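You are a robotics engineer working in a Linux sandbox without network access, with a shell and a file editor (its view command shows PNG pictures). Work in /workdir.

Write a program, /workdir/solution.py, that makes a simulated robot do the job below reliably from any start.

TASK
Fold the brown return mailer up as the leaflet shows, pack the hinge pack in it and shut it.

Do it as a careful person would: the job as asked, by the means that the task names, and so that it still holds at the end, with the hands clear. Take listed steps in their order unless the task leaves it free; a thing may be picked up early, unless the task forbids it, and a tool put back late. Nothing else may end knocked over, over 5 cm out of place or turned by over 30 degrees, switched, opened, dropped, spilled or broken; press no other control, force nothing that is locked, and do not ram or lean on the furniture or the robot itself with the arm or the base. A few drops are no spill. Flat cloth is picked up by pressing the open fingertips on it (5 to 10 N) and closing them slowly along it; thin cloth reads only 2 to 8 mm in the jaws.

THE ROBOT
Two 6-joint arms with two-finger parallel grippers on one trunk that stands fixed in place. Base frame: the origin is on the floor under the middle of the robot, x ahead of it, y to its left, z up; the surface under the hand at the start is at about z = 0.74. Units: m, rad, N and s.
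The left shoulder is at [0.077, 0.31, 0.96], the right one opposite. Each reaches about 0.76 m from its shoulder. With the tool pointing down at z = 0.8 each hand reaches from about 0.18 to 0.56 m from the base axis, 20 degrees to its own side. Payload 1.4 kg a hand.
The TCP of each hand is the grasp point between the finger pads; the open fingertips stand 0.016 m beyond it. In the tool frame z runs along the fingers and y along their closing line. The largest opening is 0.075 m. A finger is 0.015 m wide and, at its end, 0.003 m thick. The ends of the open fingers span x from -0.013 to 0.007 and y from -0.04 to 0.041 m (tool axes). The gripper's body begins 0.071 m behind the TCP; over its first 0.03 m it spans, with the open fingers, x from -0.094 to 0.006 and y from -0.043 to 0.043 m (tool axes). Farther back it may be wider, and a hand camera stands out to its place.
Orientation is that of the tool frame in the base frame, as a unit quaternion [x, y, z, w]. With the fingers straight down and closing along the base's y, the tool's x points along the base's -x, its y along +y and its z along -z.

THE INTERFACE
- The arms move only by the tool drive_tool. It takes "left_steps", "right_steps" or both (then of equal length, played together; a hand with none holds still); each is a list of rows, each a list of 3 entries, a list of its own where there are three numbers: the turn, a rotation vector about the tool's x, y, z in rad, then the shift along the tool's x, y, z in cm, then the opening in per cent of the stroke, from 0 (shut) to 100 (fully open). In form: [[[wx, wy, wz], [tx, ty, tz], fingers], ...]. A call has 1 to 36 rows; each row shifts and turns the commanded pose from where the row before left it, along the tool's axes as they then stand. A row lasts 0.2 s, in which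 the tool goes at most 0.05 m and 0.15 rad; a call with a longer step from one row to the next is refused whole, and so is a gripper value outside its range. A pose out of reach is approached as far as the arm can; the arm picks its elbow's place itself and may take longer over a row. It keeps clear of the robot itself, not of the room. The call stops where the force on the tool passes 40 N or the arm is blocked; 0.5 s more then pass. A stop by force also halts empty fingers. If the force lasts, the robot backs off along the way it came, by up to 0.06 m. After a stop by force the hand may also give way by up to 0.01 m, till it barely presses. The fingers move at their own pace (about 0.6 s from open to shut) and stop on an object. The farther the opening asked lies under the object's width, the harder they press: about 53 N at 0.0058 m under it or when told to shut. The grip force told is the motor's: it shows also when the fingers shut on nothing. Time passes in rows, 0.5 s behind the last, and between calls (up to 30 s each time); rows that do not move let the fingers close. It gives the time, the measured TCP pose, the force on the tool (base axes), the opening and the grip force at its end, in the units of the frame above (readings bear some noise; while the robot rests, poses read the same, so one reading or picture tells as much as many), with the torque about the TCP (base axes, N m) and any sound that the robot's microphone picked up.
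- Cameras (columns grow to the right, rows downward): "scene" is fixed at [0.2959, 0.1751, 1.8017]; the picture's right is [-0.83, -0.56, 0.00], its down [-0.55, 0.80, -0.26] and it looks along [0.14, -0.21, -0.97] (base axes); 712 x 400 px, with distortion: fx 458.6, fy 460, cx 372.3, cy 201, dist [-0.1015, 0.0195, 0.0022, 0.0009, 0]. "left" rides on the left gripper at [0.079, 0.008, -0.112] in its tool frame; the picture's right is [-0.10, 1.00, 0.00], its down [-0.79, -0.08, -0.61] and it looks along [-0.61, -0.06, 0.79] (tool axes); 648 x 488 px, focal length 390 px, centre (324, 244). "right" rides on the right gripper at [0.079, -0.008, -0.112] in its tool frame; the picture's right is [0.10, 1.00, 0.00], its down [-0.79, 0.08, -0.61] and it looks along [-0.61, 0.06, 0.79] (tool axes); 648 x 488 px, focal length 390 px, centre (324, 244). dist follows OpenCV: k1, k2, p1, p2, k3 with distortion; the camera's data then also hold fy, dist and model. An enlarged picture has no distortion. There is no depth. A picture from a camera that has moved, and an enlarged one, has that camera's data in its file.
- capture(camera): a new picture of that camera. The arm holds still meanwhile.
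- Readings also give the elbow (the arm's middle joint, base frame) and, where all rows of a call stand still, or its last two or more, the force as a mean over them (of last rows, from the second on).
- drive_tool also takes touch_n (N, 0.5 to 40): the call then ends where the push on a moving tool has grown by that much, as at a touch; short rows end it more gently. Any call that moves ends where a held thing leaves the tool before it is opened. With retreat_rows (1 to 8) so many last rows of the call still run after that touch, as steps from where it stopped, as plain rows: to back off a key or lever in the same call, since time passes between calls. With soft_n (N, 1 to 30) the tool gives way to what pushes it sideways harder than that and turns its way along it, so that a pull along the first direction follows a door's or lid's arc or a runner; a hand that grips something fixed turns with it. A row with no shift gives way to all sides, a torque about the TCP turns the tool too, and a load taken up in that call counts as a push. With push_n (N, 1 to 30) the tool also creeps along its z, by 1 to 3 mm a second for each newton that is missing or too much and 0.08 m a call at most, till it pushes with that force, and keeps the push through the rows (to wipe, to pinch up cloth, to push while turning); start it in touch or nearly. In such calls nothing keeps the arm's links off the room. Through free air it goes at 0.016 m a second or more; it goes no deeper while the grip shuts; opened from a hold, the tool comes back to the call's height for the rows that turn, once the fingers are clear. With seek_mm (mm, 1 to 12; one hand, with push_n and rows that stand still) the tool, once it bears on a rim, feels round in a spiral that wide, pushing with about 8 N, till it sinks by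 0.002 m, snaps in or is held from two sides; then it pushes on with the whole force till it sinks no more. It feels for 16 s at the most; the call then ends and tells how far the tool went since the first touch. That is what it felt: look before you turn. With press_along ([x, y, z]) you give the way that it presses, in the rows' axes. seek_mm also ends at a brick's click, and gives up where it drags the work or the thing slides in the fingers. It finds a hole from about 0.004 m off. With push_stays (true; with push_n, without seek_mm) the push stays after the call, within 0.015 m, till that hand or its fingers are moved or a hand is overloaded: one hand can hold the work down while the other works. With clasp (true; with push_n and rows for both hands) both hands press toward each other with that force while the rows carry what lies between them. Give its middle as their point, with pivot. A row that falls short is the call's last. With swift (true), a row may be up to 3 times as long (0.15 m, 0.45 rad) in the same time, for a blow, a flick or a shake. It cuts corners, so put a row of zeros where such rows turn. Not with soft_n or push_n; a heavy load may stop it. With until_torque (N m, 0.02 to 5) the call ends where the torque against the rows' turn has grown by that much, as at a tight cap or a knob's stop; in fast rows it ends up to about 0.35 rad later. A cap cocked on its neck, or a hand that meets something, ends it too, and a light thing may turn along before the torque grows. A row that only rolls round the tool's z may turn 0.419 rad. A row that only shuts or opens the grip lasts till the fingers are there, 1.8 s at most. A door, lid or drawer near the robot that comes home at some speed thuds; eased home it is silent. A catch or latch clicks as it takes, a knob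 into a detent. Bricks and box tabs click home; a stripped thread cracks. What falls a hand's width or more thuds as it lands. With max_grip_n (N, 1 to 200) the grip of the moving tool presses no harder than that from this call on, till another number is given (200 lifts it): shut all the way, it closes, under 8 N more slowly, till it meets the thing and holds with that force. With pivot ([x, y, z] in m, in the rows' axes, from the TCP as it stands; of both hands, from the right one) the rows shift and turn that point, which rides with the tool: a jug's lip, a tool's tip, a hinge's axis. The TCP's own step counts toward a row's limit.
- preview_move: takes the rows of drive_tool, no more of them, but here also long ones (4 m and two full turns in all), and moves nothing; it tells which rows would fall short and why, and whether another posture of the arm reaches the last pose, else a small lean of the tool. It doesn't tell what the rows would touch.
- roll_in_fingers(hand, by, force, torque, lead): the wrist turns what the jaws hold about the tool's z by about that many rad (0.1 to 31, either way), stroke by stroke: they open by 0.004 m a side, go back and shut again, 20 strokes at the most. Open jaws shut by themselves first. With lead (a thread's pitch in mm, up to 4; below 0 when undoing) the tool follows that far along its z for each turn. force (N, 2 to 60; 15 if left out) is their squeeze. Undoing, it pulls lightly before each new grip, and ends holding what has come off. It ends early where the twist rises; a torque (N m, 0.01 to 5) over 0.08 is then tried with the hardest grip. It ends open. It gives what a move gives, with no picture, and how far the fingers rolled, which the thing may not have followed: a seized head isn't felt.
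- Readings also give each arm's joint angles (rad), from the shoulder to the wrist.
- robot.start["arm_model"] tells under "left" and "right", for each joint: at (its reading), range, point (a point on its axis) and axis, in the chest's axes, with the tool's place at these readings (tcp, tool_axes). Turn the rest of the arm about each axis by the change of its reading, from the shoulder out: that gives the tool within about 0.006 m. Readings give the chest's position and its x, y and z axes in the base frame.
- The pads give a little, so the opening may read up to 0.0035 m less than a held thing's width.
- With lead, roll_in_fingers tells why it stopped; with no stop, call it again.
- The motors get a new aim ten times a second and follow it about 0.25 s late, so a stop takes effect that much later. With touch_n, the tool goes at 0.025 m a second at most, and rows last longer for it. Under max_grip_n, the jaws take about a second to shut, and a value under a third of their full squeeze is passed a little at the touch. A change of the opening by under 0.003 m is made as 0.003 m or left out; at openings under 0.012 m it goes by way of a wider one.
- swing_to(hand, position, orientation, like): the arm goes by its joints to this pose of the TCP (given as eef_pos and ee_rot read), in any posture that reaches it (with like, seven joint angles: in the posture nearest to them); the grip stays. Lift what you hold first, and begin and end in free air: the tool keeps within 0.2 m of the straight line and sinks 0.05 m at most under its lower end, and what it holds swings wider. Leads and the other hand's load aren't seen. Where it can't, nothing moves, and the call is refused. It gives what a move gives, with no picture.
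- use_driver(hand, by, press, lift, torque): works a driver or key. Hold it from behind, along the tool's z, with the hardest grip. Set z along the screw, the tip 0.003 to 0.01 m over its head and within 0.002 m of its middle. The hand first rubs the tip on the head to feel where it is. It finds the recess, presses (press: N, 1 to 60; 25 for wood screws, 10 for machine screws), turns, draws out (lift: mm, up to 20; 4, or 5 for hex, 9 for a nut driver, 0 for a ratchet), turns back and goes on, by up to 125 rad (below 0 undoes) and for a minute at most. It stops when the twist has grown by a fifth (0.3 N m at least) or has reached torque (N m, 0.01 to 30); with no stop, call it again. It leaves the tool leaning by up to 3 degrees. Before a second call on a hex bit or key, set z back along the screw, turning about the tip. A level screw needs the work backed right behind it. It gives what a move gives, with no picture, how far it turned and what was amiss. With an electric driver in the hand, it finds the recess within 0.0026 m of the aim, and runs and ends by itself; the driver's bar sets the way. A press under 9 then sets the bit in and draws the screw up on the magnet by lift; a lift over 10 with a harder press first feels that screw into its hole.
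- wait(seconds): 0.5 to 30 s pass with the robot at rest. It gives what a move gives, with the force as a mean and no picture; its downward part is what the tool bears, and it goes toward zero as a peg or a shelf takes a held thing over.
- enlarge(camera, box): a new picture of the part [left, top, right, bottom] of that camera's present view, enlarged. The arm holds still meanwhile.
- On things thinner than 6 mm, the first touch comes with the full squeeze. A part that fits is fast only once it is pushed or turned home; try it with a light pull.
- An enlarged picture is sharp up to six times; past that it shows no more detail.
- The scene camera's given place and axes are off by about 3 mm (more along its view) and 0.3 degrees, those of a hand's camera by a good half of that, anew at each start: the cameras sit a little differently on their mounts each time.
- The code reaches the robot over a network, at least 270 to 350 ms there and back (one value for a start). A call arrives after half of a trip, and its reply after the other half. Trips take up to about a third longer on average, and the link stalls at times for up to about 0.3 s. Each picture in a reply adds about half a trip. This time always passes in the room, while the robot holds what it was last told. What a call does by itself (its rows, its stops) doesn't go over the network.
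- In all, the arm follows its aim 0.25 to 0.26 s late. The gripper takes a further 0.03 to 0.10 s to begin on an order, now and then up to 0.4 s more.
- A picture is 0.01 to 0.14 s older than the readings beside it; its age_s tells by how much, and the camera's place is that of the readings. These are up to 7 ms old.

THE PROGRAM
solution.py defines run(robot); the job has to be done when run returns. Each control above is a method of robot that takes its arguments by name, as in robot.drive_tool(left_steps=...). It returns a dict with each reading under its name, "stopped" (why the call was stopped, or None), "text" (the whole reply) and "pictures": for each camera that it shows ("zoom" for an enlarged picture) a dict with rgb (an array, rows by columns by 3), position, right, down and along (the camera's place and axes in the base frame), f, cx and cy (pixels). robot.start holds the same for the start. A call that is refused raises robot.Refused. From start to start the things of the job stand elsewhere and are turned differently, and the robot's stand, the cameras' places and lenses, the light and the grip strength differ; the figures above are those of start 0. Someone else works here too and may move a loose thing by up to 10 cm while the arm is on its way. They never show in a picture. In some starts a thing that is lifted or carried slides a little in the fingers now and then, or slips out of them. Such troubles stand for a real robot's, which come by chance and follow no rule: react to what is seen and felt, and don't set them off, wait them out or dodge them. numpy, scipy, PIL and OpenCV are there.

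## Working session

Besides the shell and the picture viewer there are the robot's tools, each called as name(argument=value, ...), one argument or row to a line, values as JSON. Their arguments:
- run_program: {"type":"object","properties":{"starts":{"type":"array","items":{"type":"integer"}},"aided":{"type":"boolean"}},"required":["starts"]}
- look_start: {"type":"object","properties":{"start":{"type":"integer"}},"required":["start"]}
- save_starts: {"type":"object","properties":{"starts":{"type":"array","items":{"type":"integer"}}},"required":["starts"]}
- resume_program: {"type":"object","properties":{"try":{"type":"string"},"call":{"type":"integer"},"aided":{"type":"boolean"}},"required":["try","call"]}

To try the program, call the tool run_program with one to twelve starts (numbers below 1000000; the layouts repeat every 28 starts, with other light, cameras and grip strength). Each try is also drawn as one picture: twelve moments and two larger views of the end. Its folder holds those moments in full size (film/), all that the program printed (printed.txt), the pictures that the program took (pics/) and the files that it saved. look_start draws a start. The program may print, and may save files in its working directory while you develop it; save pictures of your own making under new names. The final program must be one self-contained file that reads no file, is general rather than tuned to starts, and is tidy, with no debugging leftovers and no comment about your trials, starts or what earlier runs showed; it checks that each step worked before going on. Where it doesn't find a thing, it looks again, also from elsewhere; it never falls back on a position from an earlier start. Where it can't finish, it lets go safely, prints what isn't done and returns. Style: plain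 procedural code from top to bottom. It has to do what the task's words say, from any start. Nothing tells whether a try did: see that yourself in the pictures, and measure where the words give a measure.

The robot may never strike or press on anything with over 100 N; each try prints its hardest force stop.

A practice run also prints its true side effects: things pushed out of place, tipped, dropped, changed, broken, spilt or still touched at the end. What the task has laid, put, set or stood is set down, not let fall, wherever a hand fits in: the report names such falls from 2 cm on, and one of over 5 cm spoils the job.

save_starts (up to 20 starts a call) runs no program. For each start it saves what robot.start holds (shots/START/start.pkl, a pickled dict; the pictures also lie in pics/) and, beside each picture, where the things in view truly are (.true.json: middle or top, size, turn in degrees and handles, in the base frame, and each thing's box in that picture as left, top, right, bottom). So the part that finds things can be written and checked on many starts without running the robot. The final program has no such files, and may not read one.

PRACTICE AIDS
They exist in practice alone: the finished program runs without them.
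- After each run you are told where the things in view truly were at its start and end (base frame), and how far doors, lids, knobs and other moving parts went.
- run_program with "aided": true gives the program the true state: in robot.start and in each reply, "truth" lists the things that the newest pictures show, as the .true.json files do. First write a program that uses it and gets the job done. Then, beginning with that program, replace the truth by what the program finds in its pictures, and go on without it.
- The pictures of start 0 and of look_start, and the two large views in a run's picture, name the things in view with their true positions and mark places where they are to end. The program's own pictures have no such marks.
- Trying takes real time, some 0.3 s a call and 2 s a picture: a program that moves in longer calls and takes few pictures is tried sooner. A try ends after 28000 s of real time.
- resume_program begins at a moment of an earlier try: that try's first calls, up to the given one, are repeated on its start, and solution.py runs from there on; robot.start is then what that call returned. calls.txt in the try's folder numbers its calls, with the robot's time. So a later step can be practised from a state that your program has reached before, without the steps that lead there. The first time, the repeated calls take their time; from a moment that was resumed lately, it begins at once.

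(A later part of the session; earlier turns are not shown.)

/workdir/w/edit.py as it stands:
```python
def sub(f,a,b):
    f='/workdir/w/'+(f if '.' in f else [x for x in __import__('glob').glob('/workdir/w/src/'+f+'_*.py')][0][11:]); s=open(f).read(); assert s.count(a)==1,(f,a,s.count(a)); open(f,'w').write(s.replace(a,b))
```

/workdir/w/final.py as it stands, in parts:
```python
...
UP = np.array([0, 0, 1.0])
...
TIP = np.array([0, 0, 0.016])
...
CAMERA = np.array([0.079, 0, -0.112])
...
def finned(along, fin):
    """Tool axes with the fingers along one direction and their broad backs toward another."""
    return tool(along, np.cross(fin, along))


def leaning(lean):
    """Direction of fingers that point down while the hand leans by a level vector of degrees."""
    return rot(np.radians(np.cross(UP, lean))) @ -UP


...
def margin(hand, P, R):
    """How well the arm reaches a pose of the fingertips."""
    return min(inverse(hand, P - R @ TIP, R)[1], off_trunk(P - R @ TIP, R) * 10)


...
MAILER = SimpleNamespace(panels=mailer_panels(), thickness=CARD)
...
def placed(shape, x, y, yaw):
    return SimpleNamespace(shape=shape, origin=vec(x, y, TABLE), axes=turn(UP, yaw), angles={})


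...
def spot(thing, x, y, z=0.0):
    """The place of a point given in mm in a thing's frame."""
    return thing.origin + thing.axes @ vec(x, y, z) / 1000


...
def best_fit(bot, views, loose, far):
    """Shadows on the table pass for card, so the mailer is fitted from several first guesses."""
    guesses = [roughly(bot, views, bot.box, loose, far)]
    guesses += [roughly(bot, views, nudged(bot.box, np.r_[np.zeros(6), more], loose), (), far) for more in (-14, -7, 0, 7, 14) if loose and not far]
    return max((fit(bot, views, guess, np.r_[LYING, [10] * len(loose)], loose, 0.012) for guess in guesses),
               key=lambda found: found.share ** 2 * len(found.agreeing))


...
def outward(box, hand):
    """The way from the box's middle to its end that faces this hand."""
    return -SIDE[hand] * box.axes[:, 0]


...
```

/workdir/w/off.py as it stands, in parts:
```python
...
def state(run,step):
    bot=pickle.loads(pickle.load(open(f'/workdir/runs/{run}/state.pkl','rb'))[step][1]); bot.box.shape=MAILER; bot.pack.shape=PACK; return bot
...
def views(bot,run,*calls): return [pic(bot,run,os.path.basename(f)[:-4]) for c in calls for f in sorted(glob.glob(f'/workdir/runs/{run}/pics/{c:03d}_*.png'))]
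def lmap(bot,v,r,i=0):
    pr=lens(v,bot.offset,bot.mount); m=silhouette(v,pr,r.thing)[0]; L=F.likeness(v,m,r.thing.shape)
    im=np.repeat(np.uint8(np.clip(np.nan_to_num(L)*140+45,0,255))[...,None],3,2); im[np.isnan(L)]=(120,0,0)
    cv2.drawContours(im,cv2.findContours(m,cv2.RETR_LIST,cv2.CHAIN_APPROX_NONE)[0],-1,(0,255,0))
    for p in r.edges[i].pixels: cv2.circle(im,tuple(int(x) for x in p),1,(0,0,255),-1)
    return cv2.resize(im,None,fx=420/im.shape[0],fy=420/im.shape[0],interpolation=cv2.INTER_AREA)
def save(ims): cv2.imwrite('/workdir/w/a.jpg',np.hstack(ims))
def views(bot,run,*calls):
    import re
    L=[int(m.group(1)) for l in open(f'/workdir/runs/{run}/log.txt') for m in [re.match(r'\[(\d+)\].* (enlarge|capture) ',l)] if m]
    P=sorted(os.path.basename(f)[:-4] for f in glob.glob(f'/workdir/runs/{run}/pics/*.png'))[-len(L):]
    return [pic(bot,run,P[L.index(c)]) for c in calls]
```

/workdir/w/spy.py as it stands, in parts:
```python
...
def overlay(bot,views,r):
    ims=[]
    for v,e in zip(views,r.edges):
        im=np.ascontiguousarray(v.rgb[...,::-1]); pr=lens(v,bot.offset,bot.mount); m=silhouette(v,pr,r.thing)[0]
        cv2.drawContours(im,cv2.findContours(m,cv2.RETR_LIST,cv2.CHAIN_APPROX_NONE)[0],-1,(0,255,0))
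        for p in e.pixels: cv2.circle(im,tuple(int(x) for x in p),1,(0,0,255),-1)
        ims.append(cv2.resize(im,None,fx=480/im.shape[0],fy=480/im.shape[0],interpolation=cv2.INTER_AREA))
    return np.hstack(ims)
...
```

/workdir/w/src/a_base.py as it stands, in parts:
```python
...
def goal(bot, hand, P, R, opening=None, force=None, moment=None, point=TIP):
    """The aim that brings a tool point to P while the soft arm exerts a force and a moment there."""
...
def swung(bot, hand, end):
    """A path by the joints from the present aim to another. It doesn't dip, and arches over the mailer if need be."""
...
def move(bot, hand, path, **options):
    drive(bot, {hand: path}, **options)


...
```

View /workdir/w/a.jpg

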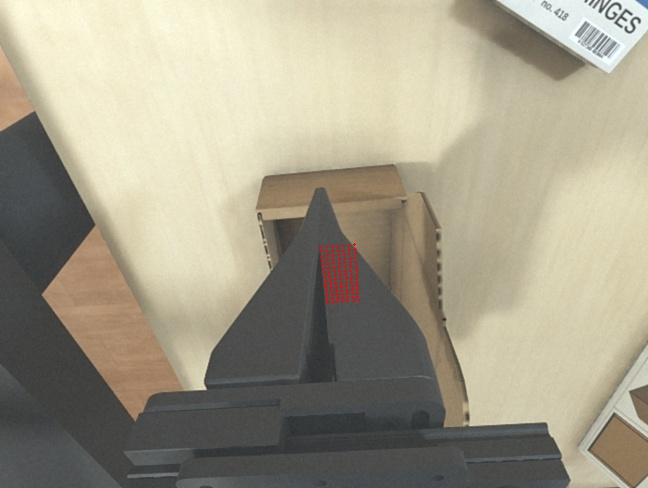

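```bash
cd /workdir/w; python3 - <<'E'
from edit import sub
sub('f','box.origin + 0.17 * out + 0.17 * UP, finned','spot(box, 0, -20, 220) + 0.03 * out, finned')
sub('f','camera, looking along the box, shows','camera, from over the box, shows')
E
./mk; python3 - <<'E'
from final import *
for d in product((-.014,.014),(-.014,.014),(-5,5)):
    box=placed(MAILER,.413+d[0],d[1],-90+d[2]); out=outward(box,'left'); print(round(margin('left',spot(box,0,-20,220)+.03*out,finned(-UP,-out)),2),end=' ')
E
cd ..; grep 'STEP 5' runs/077_start2/log.txt; w/sol "'077_start2',5,5,tries=2"
```

```text
-0.11 -0.15 -0.01 -0.03 -0.31 -0.3 -0.12 -0.16 == STEP 5 pack the hinge pack after call 405
```

```bash
cd /workdir/w; python3 - <<'E'
from final import *
for lean,back,z,side in ((12,70,220,0),(15,80,200,0),(20,90,190,20),(15,80,180,30),(10,65,170,20),(20,100,170,20)):
  m=[]
  for d in product((-.014,.014),(-.014,.014),(-5,5)):
    box=placed(MAILER,.413+d[0],d[1],-90+d[2]); ey=box.axes[:,1]; R=finned(leaning(-lean*ey),ey); P=spot(box,-side,-back,z); m.append(margin('left',P,R))
  c=P+R@(CAMERA-TIP); v=R.T@(spot(box,0,0,29)-c); w=spot(box,0,0,29)-c
  print(lean,back,z,round(min(m),2),'ang from tool z %.0f, from vertical %.0f'%(np.degrees(np.arctan2(-v[0],v[2])),np.degrees(np.arctan2(w@ey,-w[2]))))
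E
```

```text
12 70 220 0.12 ang from tool z 18, from vertical 30
15 80 200 0.13 ang from tool z 20, from vertical 35
20 90 190 -0.07 ang from tool z 19, from vertical 39
15 80 180 0.11 ang from tool z 22, from vertical 37
10 65 170 0.34 ang from tool z 23, from vertical 33
20 100 170 -0.17 ang from tool z 23, from vertical 43
```

```bash
cd /workdir/w; python3 - <<'E'
from edit import sub
sub('f','''    out = outward(box, "left")
    move(bot, "left", swung(bot, "left", goal(bot, "left", spot(box, 0, -20, 220) + 0.03 * out, finned(-UP, -out), 0)))''','''    ey = box.axes[:, 1]
    move(bot, "left", swung(bot, "left", goal(bot, "left", spot(box, 0, -60, 190), finned(leaning(-10 * ey), ey), STROKE)))''')
E
cd ..; w/sol "'077_start2',5,5,tries=2"
```

```text
(no output)
```

resume_program(
  try="077_start2",
  call=405,
  aided=true,
)

```text
start 2: the program ran to its end; ended at 900 s after 32 calls; force stops 0; side effects: none; picture: runs/078_start2/film.png
truly, at the start (base frame, m): brown return mailer middle [0.363, -0.149, 0.741], turned 15.0 degrees; hinge pack middle [0.574, 0.07, 0.753], turned -89.0 degrees; brown return mailer inside top [0.362, -0.145, 0.743], turned 15.0 degrees; brown return mailer left front ear middle [0.273, -0.254, 0.741], turned to -0.0 degrees (shut 90.0, open 0.0); brown return mailer front wall middle [0.383, -0.226, 0.741], turned to 0.0 degrees (shut 90.0, open 0.0); brown return mailer left outer wall middle [0.247, -0.179, 0.741], turned to -0.0 degrees (shut 90.0, open 0.0); brown return mailer left wall top middle [0.218, -0.186, 0.741], turned to -0.0 degrees (shut 90.0, open 0.0); brown return mailer left inner wall middle [0.19, -0.194, 0.741], turned to -0.0 degrees (shut 90.0, open 0.0); brown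 return mailer left back ear middle [0.233, -0.1, 0.741], turned to 0.0 degrees (shut 90.0, open 0.0); brown return mailer back wall middle [0.343, -0.071, 0.741], turned to -0.0 degrees (shut 90.0, open 0.0); brown return mailer right front ear middle [0.493, -0.197, 0.741], turned to -0.0 degrees (shut 90.0, open 0.0); brown return mailer right outer wall middle [0.479, -0.119, 0.741], turned to -0.0 degrees (shut 90.0, open 0.0); brown return mailer right wall top middle [0.508, -0.111, 0.741], turned to 0.0 degrees (shut 90.0, open 0.0); brown return mailer right back ear middle [0.453, -0.044, 0.741], turned to 0.0 degrees (shut 90.0, open 0.0); brown return mailer left lid wing middle [0.225, -0.019, 0.741], turned to 0.0 degrees (shut 90.0, open 0.0); brown return mailer lid middle [0.323, 0.006, 0.741], turned to -0.0 degrees (shut 90.0, open 0.0)
truly, at the end (base frame, m): brown return mailer middle [0.419, 0.008, 0.741], turned -89.0 degrees; hinge pack middle [0.421, 0.001, 0.756], turned -87.0 degrees; brown return mailer inside top [0.423, 0.008, 0.743], turned -89.0 degrees; brown return mailer left lid wing middle [0.474, 0.11, 0.848], turned to 1.2 degrees (shut 90.0, open 0.0); brown return mailer left wall top middle [0.418, 0.098, 0.795], turned to 81.5 degrees (shut 90.0, open 0.0); brown return mailer left outer wall middle [0.418, 0.101, 0.768], turned to 89.5 degrees (shut 90.0, open 0.0); brown return mailer left inner wall middle [0.418, 0.094, 0.77], turned to 97.6 degrees (shut 90.0, open 0.0); brown return mailer right lid wing middle [0.478, -0.093, 0.848], turned to -0.6 degrees (shut 90.0, open 0.0); brown return mailer right wall top middle [0.421, -0.083, 0.795], turned to 80.5 degrees (shut 90.0, open 0.0); brown return mailer right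 outer wall middle [0.421, -0.086, 0.768], turned to 89.5 degrees (shut 90.0, open 0.0); brown return mailer right inner wall middle [0.421, -0.079, 0.77], turned to 98.7 degrees (shut 90.0, open 0.0); brown return mailer tuck flap middle [0.479, 0.009, 0.922], turned to 0.1 degrees (shut 90.0, open 0.0); brown return mailer front wall middle [0.365, 0.007, 0.768], turned to 89.8 degrees (shut 90.0, open 0.0); brown return mailer lid middle [0.476, 0.009, 0.847], turned to -1.4 degrees (shut 90.0, open 0.0)
truly, parts that move: brown return mailer left front ear turns from 90 (shut) to 0 (open) degrees: -0 at the start, -0 to 89.9 on the way, 89.5 at the end; brown return mailer front wall turns from 90 (shut) to 0 (open) degrees: 0 at the start, 0 to 90 on the way, 89.8 at the end; brown return mailer left outer wall turns from 90 (shut) to 0 (open) degrees: -0 at the start, -0 to 90.5 on the way, 89.5 at the end; brown return mailer left wall top turns from 90 (shut) to 0 (open) degrees: -0 at the start, -0 to 82.3 on the way, 81.5 at the end; brown return mailer left inner wall turns from 90 (shut) to 0 (open) degrees: -0 at the start, -0 to 99.3 on the way, 97.6 at the end; brown return mailer left back ear turns from 90 (shut) to 0 (open) degrees: 0 at the start, 0 to 89.9 on the way, 89.5 at the end; brown return mailer back wall turns from 90 (shut) to 0 (open) degrees: -0 at the start, -0 to 89.1 on the way, 89.1 at the end; brown return mailer right front ear turns from 90 (shut) to 0 (open) degrees: -0 at the start, -0 to 166.7 on the way, 89.5 at the end
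```

```bash
cd /workdir; w/sol "tries=4"; cat > w/T <<'E'
#!/bin/bash
# T run-glob : troubles and stops
for d in /workdir/runs/$1; do echo "# $(basename $d) $(grep STEP $d/log.txt | awk '{printf "%s@%s ",$3,$NF}')"; grep -E 'TROUBLE|!!|DONE' $d/log.txt | grep -vE '!! heard: click(, click)*$' | sed -E 's/ (L|R)(BE|FE|IW|OW|WT|LW)=-?[0-9]+//g; s/; the commanded.*//; s/ \(the readings.*//; s/ P[0-9]+,[^ ]*//; s/== TROUBLE [^:]*:/T:/; s/ (move|drive|wrapped_)//g' | cut -c1-${2:-230} | head -${3:-10}; done
E
chmod +x w/T
```

```text
(no output)
```

run_program(
  starts=[36,35,38,41,44],
  aided=true,
)

```text
start 36: the program ran to its end; ended at 868 s after 405 calls; force stops 0; side effects: none; picture: runs/079_start36/film.png
truly, at the start (base frame, m): brown return mailer middle [0.399, -0.235, 0.741], turned -112.0 degrees; hinge pack middle [0.533, 0.016, 0.753], turned -88.0 degrees; brown return mailer inside top [0.403, -0.237, 0.743], turned -112.0 degrees; brown return mailer right wall top middle [0.343, -0.374, 0.741], turned to 0.0 degrees (shut 90.0, open 0.0); brown return mailer right outer wall middle [0.354, -0.346, 0.741], turned to -0.0 degrees (shut 90.0, open 0.0); brown return mailer right inner wall middle [0.332, -0.401, 0.741], turned to 0.0 degrees (shut 90.0, open 0.0); brown return mailer right front ear middle [0.283, -0.311, 0.741], turned to -0.0 degrees (shut 90.0, open 0.0); brown return mailer right back ear middle [0.43, -0.37, 0.741], turned to 0.0 degrees (shut 90.0, open 0.0); brown return mailer front wall middle [0.325, -0.205, 0.741], turned to -0.0 degrees (shut 90.0, open 0.0); brown return mailer back wall middle [0.474, -0.266, 0.741], turned to -0.0 degrees (shut 90.0, open 0.0); brown return mailer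 right lid wing middle [0.51, -0.389, 0.741], turned to 0.0 degrees (shut 90.0, open 0.0); brown return mailer lid middle [0.547, -0.295, 0.741], turned to -0.0 degrees (shut 90.0, open 0.0); brown return mailer left outer wall middle [0.444, -0.124, 0.741], turned to -0.0 degrees (shut 90.0, open 0.0); brown return mailer left front ear middle [0.368, -0.1, 0.741], turned to -0.0 degrees (shut 90.0, open 0.0); brown return mailer left back ear middle [0.515, -0.16, 0.741], turned to 0.0 degrees (shut 90.0, open 0.0); brown return mailer tuck flap middle [0.616, -0.324, 0.741], turned to -0.0 degrees (shut 90.0, open 0.0)
truly, at the end (base frame, m): brown return mailer middle [0.34, -0.102, 0.741], turned -29.0 degrees; hinge pack middle [0.402, 0.007, 0.753], turned -90.0 degrees; brown return mailer inside top [0.342, -0.098, 0.743], turned -29.0 degrees; brown return mailer front wall middle [0.314, -0.149, 0.768], turned to 89.8 degrees (shut 90.0, open 0.0); brown return mailer right wall top middle [0.419, -0.145, 0.795], turned to 80.4 degrees (shut 90.0, open 0.0); brown return mailer right inner wall middle [0.416, -0.144, 0.77], turned to 98.7 degrees (shut 90.0, open 0.0); brown return mailer right outer wall middle [0.422, -0.147, 0.768], turned to 89.6 degrees (shut 90.0, open 0.0); brown return mailer tuck flap middle [0.363, -0.06, 0.922], turned to 0.6 degrees (shut 90.0, open 0.0); brown return mailer right lid wing middle [0.454, -0.106, 0.848], turned to -0.8 degrees (shut 90.0, open 0.0); brown return mailer lid middle [0.365, -0.057, 0.847], turned to 1.5 degrees (shut 90.0, open 0.0); brown return mailer left wall top middle [0.261, -0.058, 0.795], turned to 80.7 degrees (shut 90.0, open 0.0); brown return mailer left inner wall middle [0.265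, -0.06, 0.77], turned to 98.4 degrees (shut 90.0, open 0.0); brown return mailer left outer wall middle [0.259, -0.056, 0.768], turned to 89.5 degrees (shut 90.0, open 0.0); brown return mailer back wall middle [0.366, -0.055, 0.768], turned to 91.0 degrees (shut 90.0, open 0.0); brown return mailer left lid wing middle [0.276, -0.009, 0.848], turned to 1.4 degrees (shut 90.0, open 0.0); island right top drawer middle [0.601, 0.464, 0.65], slid to 0.0 (shut 0.0, open 0.351)
truly, parts that move: brown return mailer right wall top turns from 90 (shut) to 0 (open) degrees: 0 at the start, -0.1 to 99.2 on the way, 80.4 at the end; brown return mailer right outer wall turns from 90 (shut) to 0 (open) degrees: -0 at the start, -0 to 90.5 on the way, 89.6 at the end; brown return mailer right inner wall turns from 90 (shut) to 0 (open) degrees: 0 at the start, 0 to 108.7 on the way, 98.7 at the end; brown return mailer right front ear turns from 90 (shut) to 0 (open) degrees: -0 at the start, -0 to 167.8 on the way, 89.5 at the end; brown return mailer right back ear turns from 90 (shut) to 0 (open) degrees: 0 at the start, -18.1 to 155.4 on the way, 89.5 at the end; brown return mailer front wall turns from 90 (shut) to 0 (open) degrees: -0 at the start, -0 to 114.8 on the way, 89.8 at the end; brown return mailer back wall turns from 90 (shut) to 0 (open) degrees: -0 at the start, -0 to 144.2 on the way, 91 at the end; brown return mailer right lid wing turns from 90 (shut) to 0 (open) degrees: 0 at the start, -0.9 to 1.4 on the way, -0.8 at the end
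TROUBLE 5 the box doesn't come to its place
TROUBLE 5 the box doesn't come to its place
TROUBLE 5 the box doesn't come to its place
TROUBLE 5 the box doesn't come to its place

start 35: the program ran to its end; ended at 559 s after 238 calls; force stops 0; side effects: mailer front is still touched; picture: runs/079_start35/film.png
truly, at the start (base frame, m): brown return mailer middle [0.491, -0.164, 0.741], turned -172.0 degrees; hinge pack middle [0.663, 0.141, 0.753], turned -90.0 degrees; brown return mailer inside top [0.491, -0.168, 0.743], turned -172.0 degrees; brown return mailer right wall top middle [0.342, -0.183, 0.741], turned to -0.0 degrees (shut 90.0, open 0.0); brown return mailer right outer wall middle [0.372, -0.179, 0.741], turned to -0.0 degrees (shut 90.0, open 0.0); brown return mailer right inner wall middle [0.313, -0.187, 0.741], turned to -0.0 degrees (shut 90.0, open 0.0); brown return mailer right front ear middle [0.368, -0.1, 0.741], turned to -0.0 degrees (shut 90.0, open 0.0); brown return mailer right back ear middle [0.389, -0.257, 0.741], turned to 0.0 degrees (shut 90.0, open 0.0); brown return mailer front wall middle [0.48, -0.084, 0.741], turned to 0.0 degrees (shut 90.0, open 0.0); brown return mailer back wall middle [0.501, -0.244, 0.741], turned to -0.0 degrees (shut 90.0, open 0.0); brown return mailer right lid wing middle [0.411, -0.336, 0.741], turned to 0.0 degrees (shut 90.0, open 0.0); brown return mailer lid middle [0.511, -0.322, 0.741], turned to -0.0 degrees (shut 90.0, open 0.0); brown return mailer left outer wall middle [0.61, -0.148, 0.741], turned to -0.0 degrees (shut 90.0, open 0.0); brown return mailer left front ear middle [0.593, -0.07, 0.741], turned to -0.0 degrees (shut 90.0, open 0.0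); brown return mailer left back ear middle [0.613, -0.227, 0.741], turned to 0.0 degrees (shut 90.0, open 0.0); brown return mailer tuck flap middle [0.521, -0.396, 0.741], turned to -0.0 degrees (shut 90.0, open 0.0)
truly, at the end (base frame, m): brown return mailer middle [0.381, -0.031, 0.746], turned 170.0 degrees; hinge pack middle [0.527, 0.274, 0.753], turned -90.0 degrees; brown return mailer inside top [0.38, -0.035, 0.747], turned 170.0 degrees; brown return mailer right front ear middle [0.282, 0.063, 0.755], turned to 0.0 degrees (shut 90.0, open 0.0); brown return mailer front wall middle [0.393, 0.044, 0.762], turned to 35.0 degrees (shut 90.0, open 0.0); brown return mailer right outer wall middle [0.263, -0.009, 0.739], turned to -0.9 degrees (shut 90.0, open 0.0); brown return mailer right wall top middle [0.233, -0.004, 0.737], turned to -0.0 degrees (shut 90.0, open 0.0); brown return mailer right inner wall middle [0.205, 0.002, 0.735], turned to -0.0 degrees (shut 90.0, open 0.0); brown return mailer right back ear middle [0.257, -0.072, 0.763], turned to -9.0 degrees (shut 90.0, open 0.0); brown return mailer back wall middle [0.368, -0.089, 0.771], turned to 77.9 degrees (shut 90.0, open 0.0); brown return mailer left front ear middle [0.505, 0.022, 0.767], turned to 0.0 degrees (shut 90.0, open 0.0); brown return mailer right lid wing middle [0.262, -0.088, 0.844], turned to 0.0 degrees (shut 90.0, open 0.0); brown return mailer lid middle [0.361, -0.106, 0.848], turned to 0.1 degrees (shut 90.0, open 0.0); brown return mailer left outer wall middle [0.498, -0.052, 0.752], turned to 0.1 degrees (shut 90.0, open 0.0); brown return mailer left wall top middle [0.528, -0.058, 0.754], turned to -0.0 degrees (shut 90.0, open 0.0); brown return mailer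 left back ear middle [0.479, -0.113, 0.775], turned to -9.0 degrees (shut 90.0, open 0.0)
truly, parts that move: brown return mailer right wall top turns from 90 (shut) to 0 (open) degrees: -0 at the start, -0 to -0 on the way, -0 at the end; brown return mailer right outer wall turns from 90 (shut) to 0 (open) degrees: -0 at the start, -0.9 to -0 on the way, -0.9 at the end; brown return mailer right inner wall turns from 90 (shut) to 0 (open) degrees: -0 at the start, -0 to -0 on the way, -0 at the end; brown return mailer right front ear turns from 90 (shut) to 0 (open) degrees: -0 at the start, -0 to -0 on the way, 0 at the end; brown return mailer right back ear turns from 90 (shut) to 0 (open) degrees: 0 at the start, -21.8 to 0 on the way, -9 at the end; brown return mailer front wall turns from 90 (shut) to 0 (open) degrees: 0 at the start, 0 to 43.9 on the way, 35 at the end; brown return mailer back wall turns from 90 (shut) to 0 (open) degrees: -0 at the start, -0 to 145.6 on the way, 77.9 at the end; brown return mailer right lid wing turns from 90 (shut) to 0 (open) degrees: 0 at the start, 0 to 0 on the way, 0 at the end
TROUBLE 2 the mailer doesn't look as it should
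TROUBLE 2 the mailer doesn't look as it should
TROUBLE 2 the mailer doesn't look as it should
TROUBLE 2 the mailer doesn't look as it should

start 38: the program ran to its end; ended at 1160 s after 570 calls; force stops 0; side effects: none; picture: runs/079_start38/film.png
truly, at the start (base frame, m): brown return mailer middle [0.37, -0.097, 0.741], turned -123.0 degrees; hinge pack middle [0.52, 0.118, 0.753], turned -89.0 degrees; brown return mailer inside top [0.374, -0.099, 0.743], turned -123.0 degrees; brown return mailer right inner wall middle [0.274, -0.248, 0.741], turned to 0.0 degrees (shut 90.0, open 0.0); brown return mailer right wall top middle [0.289, -0.223, 0.741], turned to 0.0 degrees (shut 90.0, open 0.0); brown return mailer right back ear middle [0.376, -0.235, 0.741], turned to 0.0 degrees (shut 90.0, open 0.0); brown return mailer right outer wall middle [0.306, -0.198, 0.741], turned to -0.0 degrees (shut 90.0, open 0.0); brown return mailer right lid wing middle [0.451, -0.269, 0.741], turned to 0.0 degrees (shut 90.0, open 0.0); brown return mailer right front ear middle [0.242, -0.15, 0.741], turned to -0.0 degrees (shut 90.0, open 0.0)
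truly, at the end (base frame, m): brown return mailer middle [0.435, -0.013, 0.741], turned -151.0 degrees; hinge pack middle [0.448, -0.034, 0.756], turned -151.0 degrees; brown return mailer inside top [0.437, -0.016, 0.743], turned -151.0 degrees; brown return mailer right wall top middle [0.356, -0.056, 0.795], turned to 78.7 degrees (shut 90.0, open 0.0); brown return mailer right outer wall middle [0.353, -0.058, 0.768], turned to 89.6 degrees (shut 90.0, open 0.0); brown return mailer right inner wall middle [0.359, -0.055, 0.77], turned to 100.4 degrees (shut 90.0, open 0.0); brown return mailer right lid wing middle [0.363, -0.053, 0.773], turned to 88.8 degrees (shut 90.0, open 0.0); brown return mailer back wall middle [0.461, -0.059, 0.768], turned to 91.2 degrees (shut 90.0, open 0.0); brown return mailer front wall middle [0.408, 0.035, 0.768], turned to 89.3 degrees (shut 90.0, open 0.0); brown return mailer tuck flap middle [0.41, 0.032, 0.767], turned to 88.2 degrees (shut 90.0, open 0.0); brown return mailer left front ear middle [0.498, 0.058, 0.767], turned to 89.5 degrees (shut 90.0, open 0.0); brown return mailer lid middle [0.435, -0.013, 0.792], turned to 91.3 degrees (shut 90.0, open 0.0); seat cover middle [0.562, -0.719, 0.798], its own corners [[0.432, -0.836, 0.799], [0.68, -0.841, 0.799], [0.687, -0.609, 0.799], [0.439, -0.604, 0.799]], 100% lying open; stool seat board middle [0.56, -0.72, 0.789], turned 0.0 degrees; brown return mailer left wall top middle [0.513, 0.031, 0.795], turned to 82.2 degrees (shut 90.0, open 0.0); island right top drawer middle [0.601, 0.564, 0.65], slid to 0.0 (shut 0.0, open 0.351)
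truly, parts that move: brown return mailer right inner wall turns from 90 (shut) to 0 (open) degrees: 0 at the start, 0 to 105.5 on the way, 100.4 at the end; brown return mailer right wall top turns from 90 (shut) to 0 (open) degrees: 0 at the start, 0 to 98.8 on the way, 78.7 at the end; brown return mailer right back ear turns from 90 (shut) to 0 (open) degrees: 0 at the start, -24.9 to 152 on the way, 89.5 at the end; brown return mailer right outer wall turns from 90 (shut) to 0 (open) degrees: -0 at the start, -0 to 90.5 on the way, 89.6 at the end; brown return mailer right lid wing turns from 90 (shut) to 0 (open) degrees: 0 at the start, 0 to 141.7 on the way, 88.8 at the end; brown return mailer right front ear turns from 90 (shut) to 0 (open) degrees: -0 at the start, -0 to 168.8 on the way, 89.5 at the end; brown return mailer back wall turns from 90 (shut) to 0 (open) degrees: -0 at the start, -0 to 146.7 on the way, 91.2 at the end; brown return mailer lid turns from 90 (shut) to 0 (open) degrees: -0 at the start, -2.2 to 91.3 on the way, 91.3 at the end
TROUBLE 1 the hinge pack isn't in the jaws
DONE

start 41: the program ran to its end; ended at 1440 s after 718 calls; force stops 0; side effects: none; picture: runs/079_start41/film.png
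truly, at the start (base frame, m): brown return mailer middle [0.423, -0.094, 0.741], turned 122.0 degrees; hinge pack middle [0.632, 0.091, 0.753], turned -88.0 degrees; brown return mailer inside top [0.42, -0.096, 0.743], turned 122.0 degrees; brown return mailer lid middle [0.287, -0.178, 0.741], turned to -0.0 degrees (shut 90.0, open 0.0); brown return mailer back wall middle [0.354, -0.137, 0.741], turned to -0.0 degrees (shut 90.0, open 0.0); brown return mailer tuck flap middle [0.223, -0.218, 0.741], turned to -0.0 degrees (shut 90.0, open 0.0); brown return mailer right lid wing middle [0.233, -0.093, 0.741], turned to 0.0 degrees (shut 90.0, open 0.0); brown return mailer left lid wing middle [0.34, -0.265, 0.741], turned to 0.0 degrees (shut 90.0, open 0.0); brown return mailer right back ear middle [0.296, -0.04, 0.741], turned to 0.0 degrees (shut 90.0, open 0.0); brown return mailer left back ear middle [0.415, -0.232, 0.741], turned to 0.0 degrees (shut 90.0, open 0.0); brown return mailer right outer wall middle [0.36, 0.008, 0.741], turned to -0.0 degrees (shut 90.0, open 0.0); brown return mailer left outer wall middle [0.486, -0.196, 0.741], turned to -0.0 degrees (shut 90.0, open 0.0); brown return mailer right wall top middle [0.344, 0.033, 0.741], turned to 0.0 degrees (shut 90.0, open 0.0); brown return mailer left wall top middle [0.502, -0.222, 0.741], turned to 0.0 degrees (shut 90.0, open 0.0); brown return mailer right inner wall middle [0.329, 0.058, 0.741], turned to 0.0 degrees (shut 90.0, open 0.0); brown return mailer front wall middle [0.491, -0.052, 0.741], turned to 0.0 degrees (shut 90.0, open 0.0)
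truly, at the end (base frame, m): brown return mailer middle [0.397, -0.164, 0.742], turned 176.0 degrees; hinge pack middle [0.536, 0.276, 0.753], turned -90.0 degrees; brown return mailer inside top [0.397, -0.168, 0.743], turned 176.0 degrees; brown return mailer right lid wing middle [0.286, -0.317, 0.742], turned to 0.1 degrees (shut 90.0, open 0.0); brown return mailer tuck flap middle [0.382, -0.398, 0.742], turned to 0.0 degrees (shut 90.0, open 0.0); brown return mailer lid middle [0.387, -0.323, 0.741], turned to 0.0 degrees (shut 90.0, open 0.0); brown return mailer right back ear middle [0.279, -0.236, 0.742], turned to 0.1 degrees (shut 90.0, open 0.0); brown return mailer back wall middle [0.392, -0.244, 0.742], turned to 0.0 degrees (shut 90.0, open 0.0); brown return mailer left lid wing middle [0.488, -0.33, 0.742], turned to 0.0 degrees (shut 90.0, open 0.0); brown return mailer right outer wall middle [0.277, -0.156, 0.742], turned to -0.0 degrees (shut 90.0, open 0.0); brown return mailer right wall top middle [0.247, -0.154, 0.742], turned to 0.0 degrees (shut 90.0, open 0.0); brown return mailer right inner wall middle [0.218, -0.152, 0.742], turned to 0.0 degrees (shut 90.0, open 0.0); brown return mailer left back ear middle [0.505, -0.25, 0.742], turned to 0.1 degrees (shut 90.0, open 0.0); brown return mailer left outer wall middle [0.517, -0.171, 0.742], turned to -0.0 degrees (shut 90.0, open 0.0); brown return mailer right front ear middle [0.289, -0.078, 0.742], turned to 0.1 degrees (shut 90.0, open 0.0); brown return mailer front wall middle [0.402, -0.084, 0.742], turned to -0.1 degrees (shut 90.0, open 0.0)
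truly, parts that move: brown return mailer lid turns from 90 (shut) to 0 (open) degrees: -0 at the start, -0 to -0 on the way, 0 at the end; brown return mailer back wall turns from 90 (shut) to 0 (open) degrees: -0 at the start, -0 to -0 on the way, 0 at the end; brown return mailer tuck flap turns from 90 (shut) to 0 (open) degrees: -0 at the start, -0 to -0 on the way, 0 at the end; brown return mailer right lid wing turns from 90 (shut) to 0 (open) degrees: 0 at the start, 0 to 0.1 on the way, 0.1 at the end; brown return mailer left lid wing turns from 90 (shut) to 0 (open) degrees: 0 at the start, 0 to 0 on the way, 0 at the end; brown return mailer right back ear turns from 90 (shut) to 0 (open) degrees: 0 at the start, 0 to 0.1 on the way, 0.1 at the end; brown return mailer left back ear turns from 90 (shut) to 0 (open) degrees: 0 at the start, 0 to 0.1 on the way, 0.1 at the end; brown return mailer right outer wall turns from 90 (shut) to 0 (open) degrees: -0 at the start, -0 to 0.1 on the way, -0 at the end
TROUBLE 1 the blank doesn't come to its place
TROUBLE 1 the blank doesn't come to its place
TROUBLE 1 the blank doesn't come to its place
TROUBLE 1 the blank doesn't come to its place

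start 44: the program ran to its end; ended at 618 s after 264 calls; force stops 0; side effects: mailer front is still touched; picture: runs/079_start44/film.png
truly, at the start (base frame, m): brown return mailer middle [0.462, -0.174, 0.741], turned -57.0 degrees; hinge pack middle [0.677, 0.081, 0.753], turned -88.0 degrees; brown return mailer inside top [0.465, -0.172, 0.743], turned -57.0 degrees; brown return mailer left front ear middle [0.333, -0.122, 0.741], turned to -0.0 degrees (shut 90.0, open 0.0); brown return mailer front wall middle [0.394, -0.218, 0.741], turned to 0.0 degrees (shut 90.0, open 0.0); brown return mailer left outer wall middle [0.396, -0.074, 0.741], turned to -0.0 degrees (shut 90.0, open 0.0); brown return mailer left wall top middle [0.38, -0.049, 0.741], turned to 0.0 degrees (shut 90.0, open 0.0); brown return mailer left inner wall middle [0.364, -0.024, 0.741], turned to 0.0 degrees (shut 90.0, open 0.0); brown return mailer right front ear middle [0.457, -0.313, 0.741], turned to -0.0 degrees (shut 90.0, open 0.0); brown return mailer left back ear middle [0.466, -0.036, 0.741], turned to 0.0 degrees (shut 90.0, open 0.0); brown return mailer back wall middle [0.529, -0.13, 0.741], turned to -0.0 degrees (shut 90.0, open 0.0); brown return mailer right outer wall middle [0.527, -0.275, 0.741], turned to -0.0 degrees (shut 90.0, open 0.0); brown return mailer right wall top middle [0.543, -0.3, 0.741], turned to 0.0 degrees (shut 90.0, open 0.0); brown return mailer left lid wing middle [0.541, -0.002, 0.741], turned to 0.0 degrees (shut 90.0, open 0.0); brown return mailer right back ear middle [0.59, -0.226, 0.741], turned to 0.0 degrees (shut 90.0, open 0.0); brown return mailer right inner wall middle [0.559, -0.324, 0.741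], turned to 0.0 degrees (shut 90.0, open 0.0)
truly, at the end (base frame, m): brown return mailer middle [0.384, -0.03, 0.744], turned 168.0 degrees; hinge pack middle [0.563, 0.22, 0.753], turned -31.0 degrees; brown return mailer inside top [0.383, -0.034, 0.746], turned 168.0 degrees; brown return mailer right front ear middle [0.288, 0.066, 0.756], turned to 0.0 degrees (shut 90.0, open 0.0); brown return mailer front wall middle [0.399, 0.043, 0.761], turned to 36.8 degrees (shut 90.0, open 0.0); brown return mailer right outer wall middle [0.267, -0.005, 0.74], turned to -0.5 degrees (shut 90.0, open 0.0); brown return mailer right wall top middle [0.238, 0.001, 0.739], turned to -0.1 degrees (shut 90.0, open 0.0); brown return mailer right inner wall middle [0.209, 0.007, 0.737], turned to 0.0 degrees (shut 90.0, open 0.0); brown return mailer right back ear middle [0.26, -0.069, 0.764], turned to -13.9 degrees (shut 90.0, open 0.0); brown return mailer back wall middle [0.371, -0.088, 0.77], turned to 80.2 degrees (shut 90.0, open 0.0); brown return mailer left front ear middle [0.51, 0.019, 0.764], turned to 0.0 degrees (shut 90.0, open 0.0); brown return mailer right lid wing middle [0.266, -0.08, 0.845], turned to 0.1 degrees (shut 90.0, open 0.0); brown return mailer lid middle [0.365, -0.101, 0.848], turned to 0.1 degrees (shut 90.0, open 0.0); brown return mailer left outer wall middle [0.501, -0.055, 0.749], turned to -0.1 degrees (shut 90.0, open 0.0); brown return mailer left wall top middle [0.531, -0.061, 0.749], turned to -0.1 degrees (shut 90.0, open 0.0); brown return mailer tuck flap middle [0.36, -0.113, 0.922], turned to -0.1 degrees (shut 90.0, open 0.0)
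truly, parts that move: brown return mailer left front ear turns from 90 (shut) to 0 (open) degrees: -0 at the start, -0 to 0.1 on the way, 0 at the end; brown return mailer front wall turns from 90 (shut) to 0 (open) degrees: 0 at the start, 0 to 45.6 on the way, 36.8 at the end; brown return mailer left outer wall turns from 90 (shut) to 0 (open) degrees: -0 at the start, -0.1 to 1.4 on the way, -0.1 at the end; brown return mailer left wall top turns from 90 (shut) to 0 (open) degrees: 0 at the start, -0.1 to 0 on the way, -0.1 at the end; brown return mailer left inner wall turns from 90 (shut) to 0 (open) degrees: 0 at the start, 0 to 0 on the way, 0 at the end; brown return mailer right front ear turns from 90 (shut) to 0 (open) degrees: -0 at the start, -0 to -0 on the way, 0 at the end; brown return mailer left back ear turns from 90 (shut) to 0 (open) degrees: 0 at the start, -30.1 to 0.6 on the way, -14 at the end; brown return mailer back wall turns from 90 (shut) to 0 (open) degrees: -0 at the start, -0.1 to 148.7 on the way, 80.2 at the end
TROUBLE 2 the mailer doesn't look as it should
TROUBLE 2 the mailer doesn't look as it should
TROUBLE 2 the mailer doesn't look as it should
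TROUBLE 2 the mailer doesn't look as it should
```

```bash
cd /workdir; w/T "079*"
```

```text
# 079_start35 0@0 1@40 2@129 
T: the mailer doesn't look as it should @ raise_walls look
T: the mailer doesn't look as it should @ raise_walls look
T: the mailer doesn't look as it should @ raise_walls look
T: the mailer doesn't look as it should @ raise_walls look
# 079_start36 0@0 1@39 2@123 3@188 4@283 5@374 
T: the box doesn't come to its place @ stow_pack pack_is_in bring_to
T: the box doesn't come to its place @ stow_pack pack_is_in bring_to
T: the box doesn't come to its place @ stow_pack pack_is_in bring_to
T: the box doesn't come to its place @ stow_pack pack_is_in bring_to
# 079_start38 0@0 1@39 2@130 3@196 4@288 5@380 6@410 7@449 8@490 9@513 
[49] set_pack_aside<make_ready l(-374 -33 47) f(-50 40 3) c11 g20  |370 -97 741 y-123 t0 !! stopped in row 7 (left hand): the held thing left the tool
T: the hinge pack isn't in the jaws @ make_ready set_pack_aside lay_pack check_pack
== DONE
# 079_start41 0@0 1@38 
T: the blank doesn't come to its place @ make_ready slide_blank
T: the blank doesn't come to its place @ make_ready slide_blank
T: the blank doesn't come to its place @ make_ready slide_blank
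T: the blank doesn't come to its place @ make_ready slide_blank
# 079_start44 0@0 1@41 2@154 
T: the mailer doesn't look as it should @ raise_walls look
T: the mailer doesn't look as it should @ raise_walls look
T: the mailer doesn't look as it should @ raise_walls look
T: the mailer doesn't look as it should @ raise_walls look
```

```bash
cd /workdir; w/S 079_start36 376 396 | cut -c1-150; echo; w/S 079_start38 41 56 | cut -c1-150
```

```text
[376] pack_is_in l(-1 -61 191) f(7 7 4) c4 g75 |405 10 y-90 P638,188,753,y0,t0
[378] park l(-390 -119 181) f(-1 -2 -1) c3 g75 |405 10 y-90 P638,188,753,y0,t0
  PACK at 644 189 y-0 err -0.2 1.9 y-0.0 sh0.81
  SEEN at 409 10 y-90 err -1.1 0.5 y0.2 sh0.91 n143 lid=-2 // 
[383] take_pack l(-183 197 75) f(3 10 -0) c3 g75 |405 10 y-90 P638,188,753,y0,t0
[385] come_to l(-178 224 36) f(1 5 -0) c9 g75 |405 10 y-90 P638,188,753,y0,t0
[386] trace l(-178 222 34) f(1 5 -1) c1 g75 |405 10 y-90 P638,188,753,y0,t0
[387] trace l(-179 222 33) f(2 10 -1) c2 g75 |405 10 y-90 P638,188,753,y0,t0
[388] take_pack l(-179 234 6) f(1 5 0) c4 g52 |405 10 y-90 P638,184,753,y0,t0
[389] take_pack l(-179 216 40) f(-2 -11 1) c1 g52 |405 10 y-90 P621,187,786,y0,t1
  SEEN at 409 10 y-90 err -1.5 0.7 y0.1 sh0.97 n152 lid=-2 // 
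[391] stow_pack l(-3 -7 76) f(3 5 2) c5 g52 |342 -101 y-30 P396,11,825,y-90,t3
[392] trace l(0 -2 81) f(0 0 1) c5 g52 |342 -101 y-30 P401,7,830,y-90,t4
[393] lay_pack l(0 -2 13) f(-0 1 -0) c1 g52 |342 -101 y-30 P402,7,761,y-90,t4
[394] lay_pack l(3 0 84) f(2 4 3) c3 g60 |342 -101 y-30 P402,7,753,y-90,t0
[395] stow_pack l(5 -37 116) f(1 0 3) c3 g60 |340 -102 y-29 P402,7,753,y-90,t0
[396] park l(-390 -118 178) f(1 -2 0) c2 g60 |340 -102 y-29 P402,7,753,y-90,t0

  PACK at 516 117 y91 err 3.3 -1.4 y-0.9 sh0.66
[42] take_pack l(-279 1 79) f(-2 5 1) c10 g75  |370 -97 y-123 P520,118,753,y-89,t0
[44] come_to l(-270 10 39) f(2 -4 -1) c1 g75  |370 -97 y-123 P520,118,753,y-89,t0
[45] trace l(-268 8 34) f(3 -4 -1) c4 g75  |370 -97 y-123 P520,118,753,y-89,t0
[46] trace l(-268 8 34) f(2 -4 -1) c2 g75  |370 -97 y-123 P520,118,753,y-89,t0
[47] take_pack l(-262 11 9) f(-1 2 -0) c1 g52  |370 -97 y-123 P521,118,753,y-89,t0
[48] take_pack l(-266 6 43) f(-0 -2 2) c10 g52  |370 -97 y-123 P519,124,785,y-90,t1
[49] set_pack_aside l(-374 -33 47) f(-50 40 3) c11 g20  |370 -97 y-123 P536,191,753,y-91,t0 !! stopped in row 7 (left hand): the held thing left the t
[50] trace l(-408 -49 48) f(0 -0 -0) c10 g0  |370 -97 y-123 P536,191,753,y-91,t0
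[51] trace l(-406 -51 46) f(-3 2 -1) c3 g0  |370 -97 y-123 P536,191,753,y-91,t0
== TROUBLE lay the blank ready : the hinge pack isn't in the jaws @ make_ready set_pack_aside lay_pack check_pack
[52] let_go l(-407 -49 47) f(5 -5 -0) c2 g25  |370 -97 y-123 P536,191,753,y-91,t0
[53] withdraw l(-418 -60 100) f(-14 14 5) c11 g25  |370 -97 y-123 P536,191,753,y-91,t0
[54] park l(-379 -329 178) f(-4 2 3) c5 g25  |370 -97 y-123 P536,191,753,y-91,t0
```

```bash
cd /workdir; w/S 079_start35 129 215 's/ P5.*,t0//' | grep -vE 'trace|raise_edge|park|hand_views|slip' | cut -c1-125 | head -44; ls runs/079_start35/fit_1[5-9]*
```

```text
  PACK at 537 271 y91 err 1.6 1.1 y0.5 sh0.81
== STEP 2 raise the front and the back wall after call 129
  weak fit sh0.70 n130 [0.7 0.5]
  SEEN at 390 -178 y176 err -0.0 0.0 y0.1 sh0.70 n130 // 
  SEEN at 389 -178 y176 err -0.2 -0.2 y0.2 sh0.71 n134 // 
[145] catch_front l(72 -65 29) f(-1 2 -2) c4 g45 r(-45 -72 6) f(-4 -2 -14) c14 g75 F=20 |380 -185 y-180
[146] catch_front l(72 -72 15) f(-1 -0 -3) c5 g3 r(-45 -72 6) f(-5 -2 -14) c13 g75 F=28 |380 -185 y-180
[147] catch_front l(74 -68 19) f(-3 -1 -3) c1 g2 r(-46 -75 85) f(10 4 -1) c1 g0 F=25 |375 -191 746 y179 t3
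[150] carry l(63 -255 15) f(-8 -4 -5) c6 g2 F=27 |385 -14 744 y170 t1
  SEEN at 395 -18 y170 err 0.6 -0.3 y-0.6 sh0.80 n114 // 
[152] come_to l(68 -85 15) f(-9 -6 -6) c4 g2 r(21 77 17) f(-5 -1 -3) c6 g0 F=27 |385 -14 744 y170 t1
[154] crease_back l(69 -85 15) f(-8 -6 -5) c3 g3 r(20 82 0) f(-4 -1 -22) c21 g0 F=27 |385 -13 742 y170
[155] crease_back l(72 68 136) f(33 -28 -21) c11 g3 r(20 81 0) f(-4 -1 -21) c18 g0 B=95 |373 -70 795 y173 t95
[156] crease_back l(69 71 139) f(56 -49 -33) c8 g3 r(20 81 0) f(-5 -1 -21) c19 g0 B=96 |373 -71 795 y173 t96
[157] crease_back l(74 -18 118) f(2 -1 -4) c3 g3 r(20 81 0) f(-4 -1 -21) c20 g0 B=55 F=14 |378 -34 786 y173 t55
[158] withdraw l(73 -18 117) f(3 -1 -4) c2 g3 r(23 123 99) f(-4 2 1) c4 g0 B=54 F=14 |379 -36 787 y172 t55
[161] crease_back l(72 -73 19) f(-0 0 -2) c4 g3 B=49 F=24 |381 -25 744 y171 t3
  weak fit sh0.72 n94 [1.  1.4]
  SEEN at 390 -28 y171 err 0.2 1.5 y-0.6 sh0.72 n94 back=46 front=28 // B=49 F=24 
[163] overbend_back l(72 -70 18) f(3 3 -6) c10 g3 B=49 F=39 |377 -33 742 y172
[164] come_to l(72 -69 18) f(5 4 -6) c7 g3 r(-3 104 22) f(3 -1 3) c5 g0 B=49 F=39 |377 -33 742 y172
[181] overbend_back l(72 -70 18) f(2 3 -6) c8 g3 r(1 25 26) f(-0 -8 -9) c10 g0 B=146 F=39 LBE=-22 RBE=-22 |377 -32 y172
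[182] overbend_back l(73 -70 18) f(2 3 -6) c7 g3 r(-1 68 39) f(0 -0 -2) c2 g0 B=87 F=39 LBE=-9 RBE=-9 |377 -32 y172
[183] withdraw l(73 -70 18) f(2 3 -6) c7 g3 r(-8 119 66) f(-3 2 1) c3 g0 B=86 F=39 LBE=-9 RBE=-9 |377 -32 742 y172
  weak fit sh0.68 n69 [1.  2.4]
  weak fit sh0.24 n34 [6.1 3. ]
  weak fit sh0.62 n192 [0.7 0.4]
  weak fit sh0.17 n47 [2.  1.6]
== TROUBLE raise the front and the back wall : the mailer doesn't look as it should @ raise_walls wrapped_ look
[191] let_go l(73 -68 20) f(1 0 0) c1 g28 B=83 F=18 LBE=-9 RBE=-9 |376 -37 744 y172 t2
[192] withdraw l(72 -114 56) f(-4 -1 1) c3 g28 B=82 F=18 RBE=-9 |376 -36 y172
  weak fit sh0.69 n75 [1.1 1.8]
  SEEN at 386 -38 y172 err 1.0 2.2 y-0.6 sh0.69 n75 back=82 front=32 // B=82 F=18 LBE=-9 RBE=-9 
[196] catch_front l(70 -114 32) f(-0 -1 -1) c3 g45 B=82 F=18 RBE=-9 |376 -36 y172
[199] catch_front l(75 -58 26) f(5 1 3) c2 g45 B=82 F=18 LBE=-9 RBE=-9 |375 -53 742 y177 t1
[200] catch_front l(72 -69 20) f(-3 -1 -3) c2 g2 B=80 F=23 LBE=-9 RBE=-9 |374 -62 745 y176 t3
[201] carry l(62 -105 21) f(-4 -1 -4) c4 g2 B=80 F=24 LBE=-9 RBE=-9 |377 -34 746 y170 t3
  weak fit sh0.63 n68 [1.1 2.3]
  weak fit sh0.12 n17 [5.  2.1]
  weak fit sh0.54 n173 [1.1 0.4]
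  weak fit sh0.27 n79 [1.  0.8]
== TROUBLE raise the front and the back wall : the mailer doesn't look as it should @ raise_walls wrapped_ look
[207] let_go l(71 -68 22) f(1 0 -0) c1 g27 B=80 F=19 LBE=-9 RBE=-9 |378 -35 y170
[208] withdraw l(70 -112 60) f(1 -0 1) c2 g27 B=80 F=19 RBE=-9 |378 -35 y170
runs/079_start35/fit_151.jpg
runs/079_start35/fit_162.jpg
runs/079_start35/fit_186.jpg
runs/079_start35/fit_186f.jpg
runs/079_start35/fit_190.jpg
runs/079_start35/fit_190f.jpg
runs/079_start35/fit_195.jpg
```

```bash
cd /workdir/w; python3 - <<'E'
from off import *
bot=state('079_start35',2)
V=views(bot,'079_start35',186,188)
bot.box=placed(MAILER,0.39,-0.028,171); bot.box.angles=dict(front=38,back=80)
r=F.best_fit(bot,V,('back','front'),False); print(r.share,r.thing.origin,r.thing.angles)
a=overlay(bot,V,r); a=cv2.resize(a,None,fx=420/480,fy=420/480,interpolation=cv2.INTER_AREA)
b=np.hstack([lmap(bot,v,r,i) for i,v in enumerate(V)]); w=min(a.shape[1],b.shape[1]); save([np.vstack([a[:,:w],b[:,:w]])])
E
```

```text
0.6245954692556634 [ 0.38541629 -0.03670247  0.73999992] {'front': np.float64(40.167078166713836), 'back': np.float64(85.47283553518962)}
```

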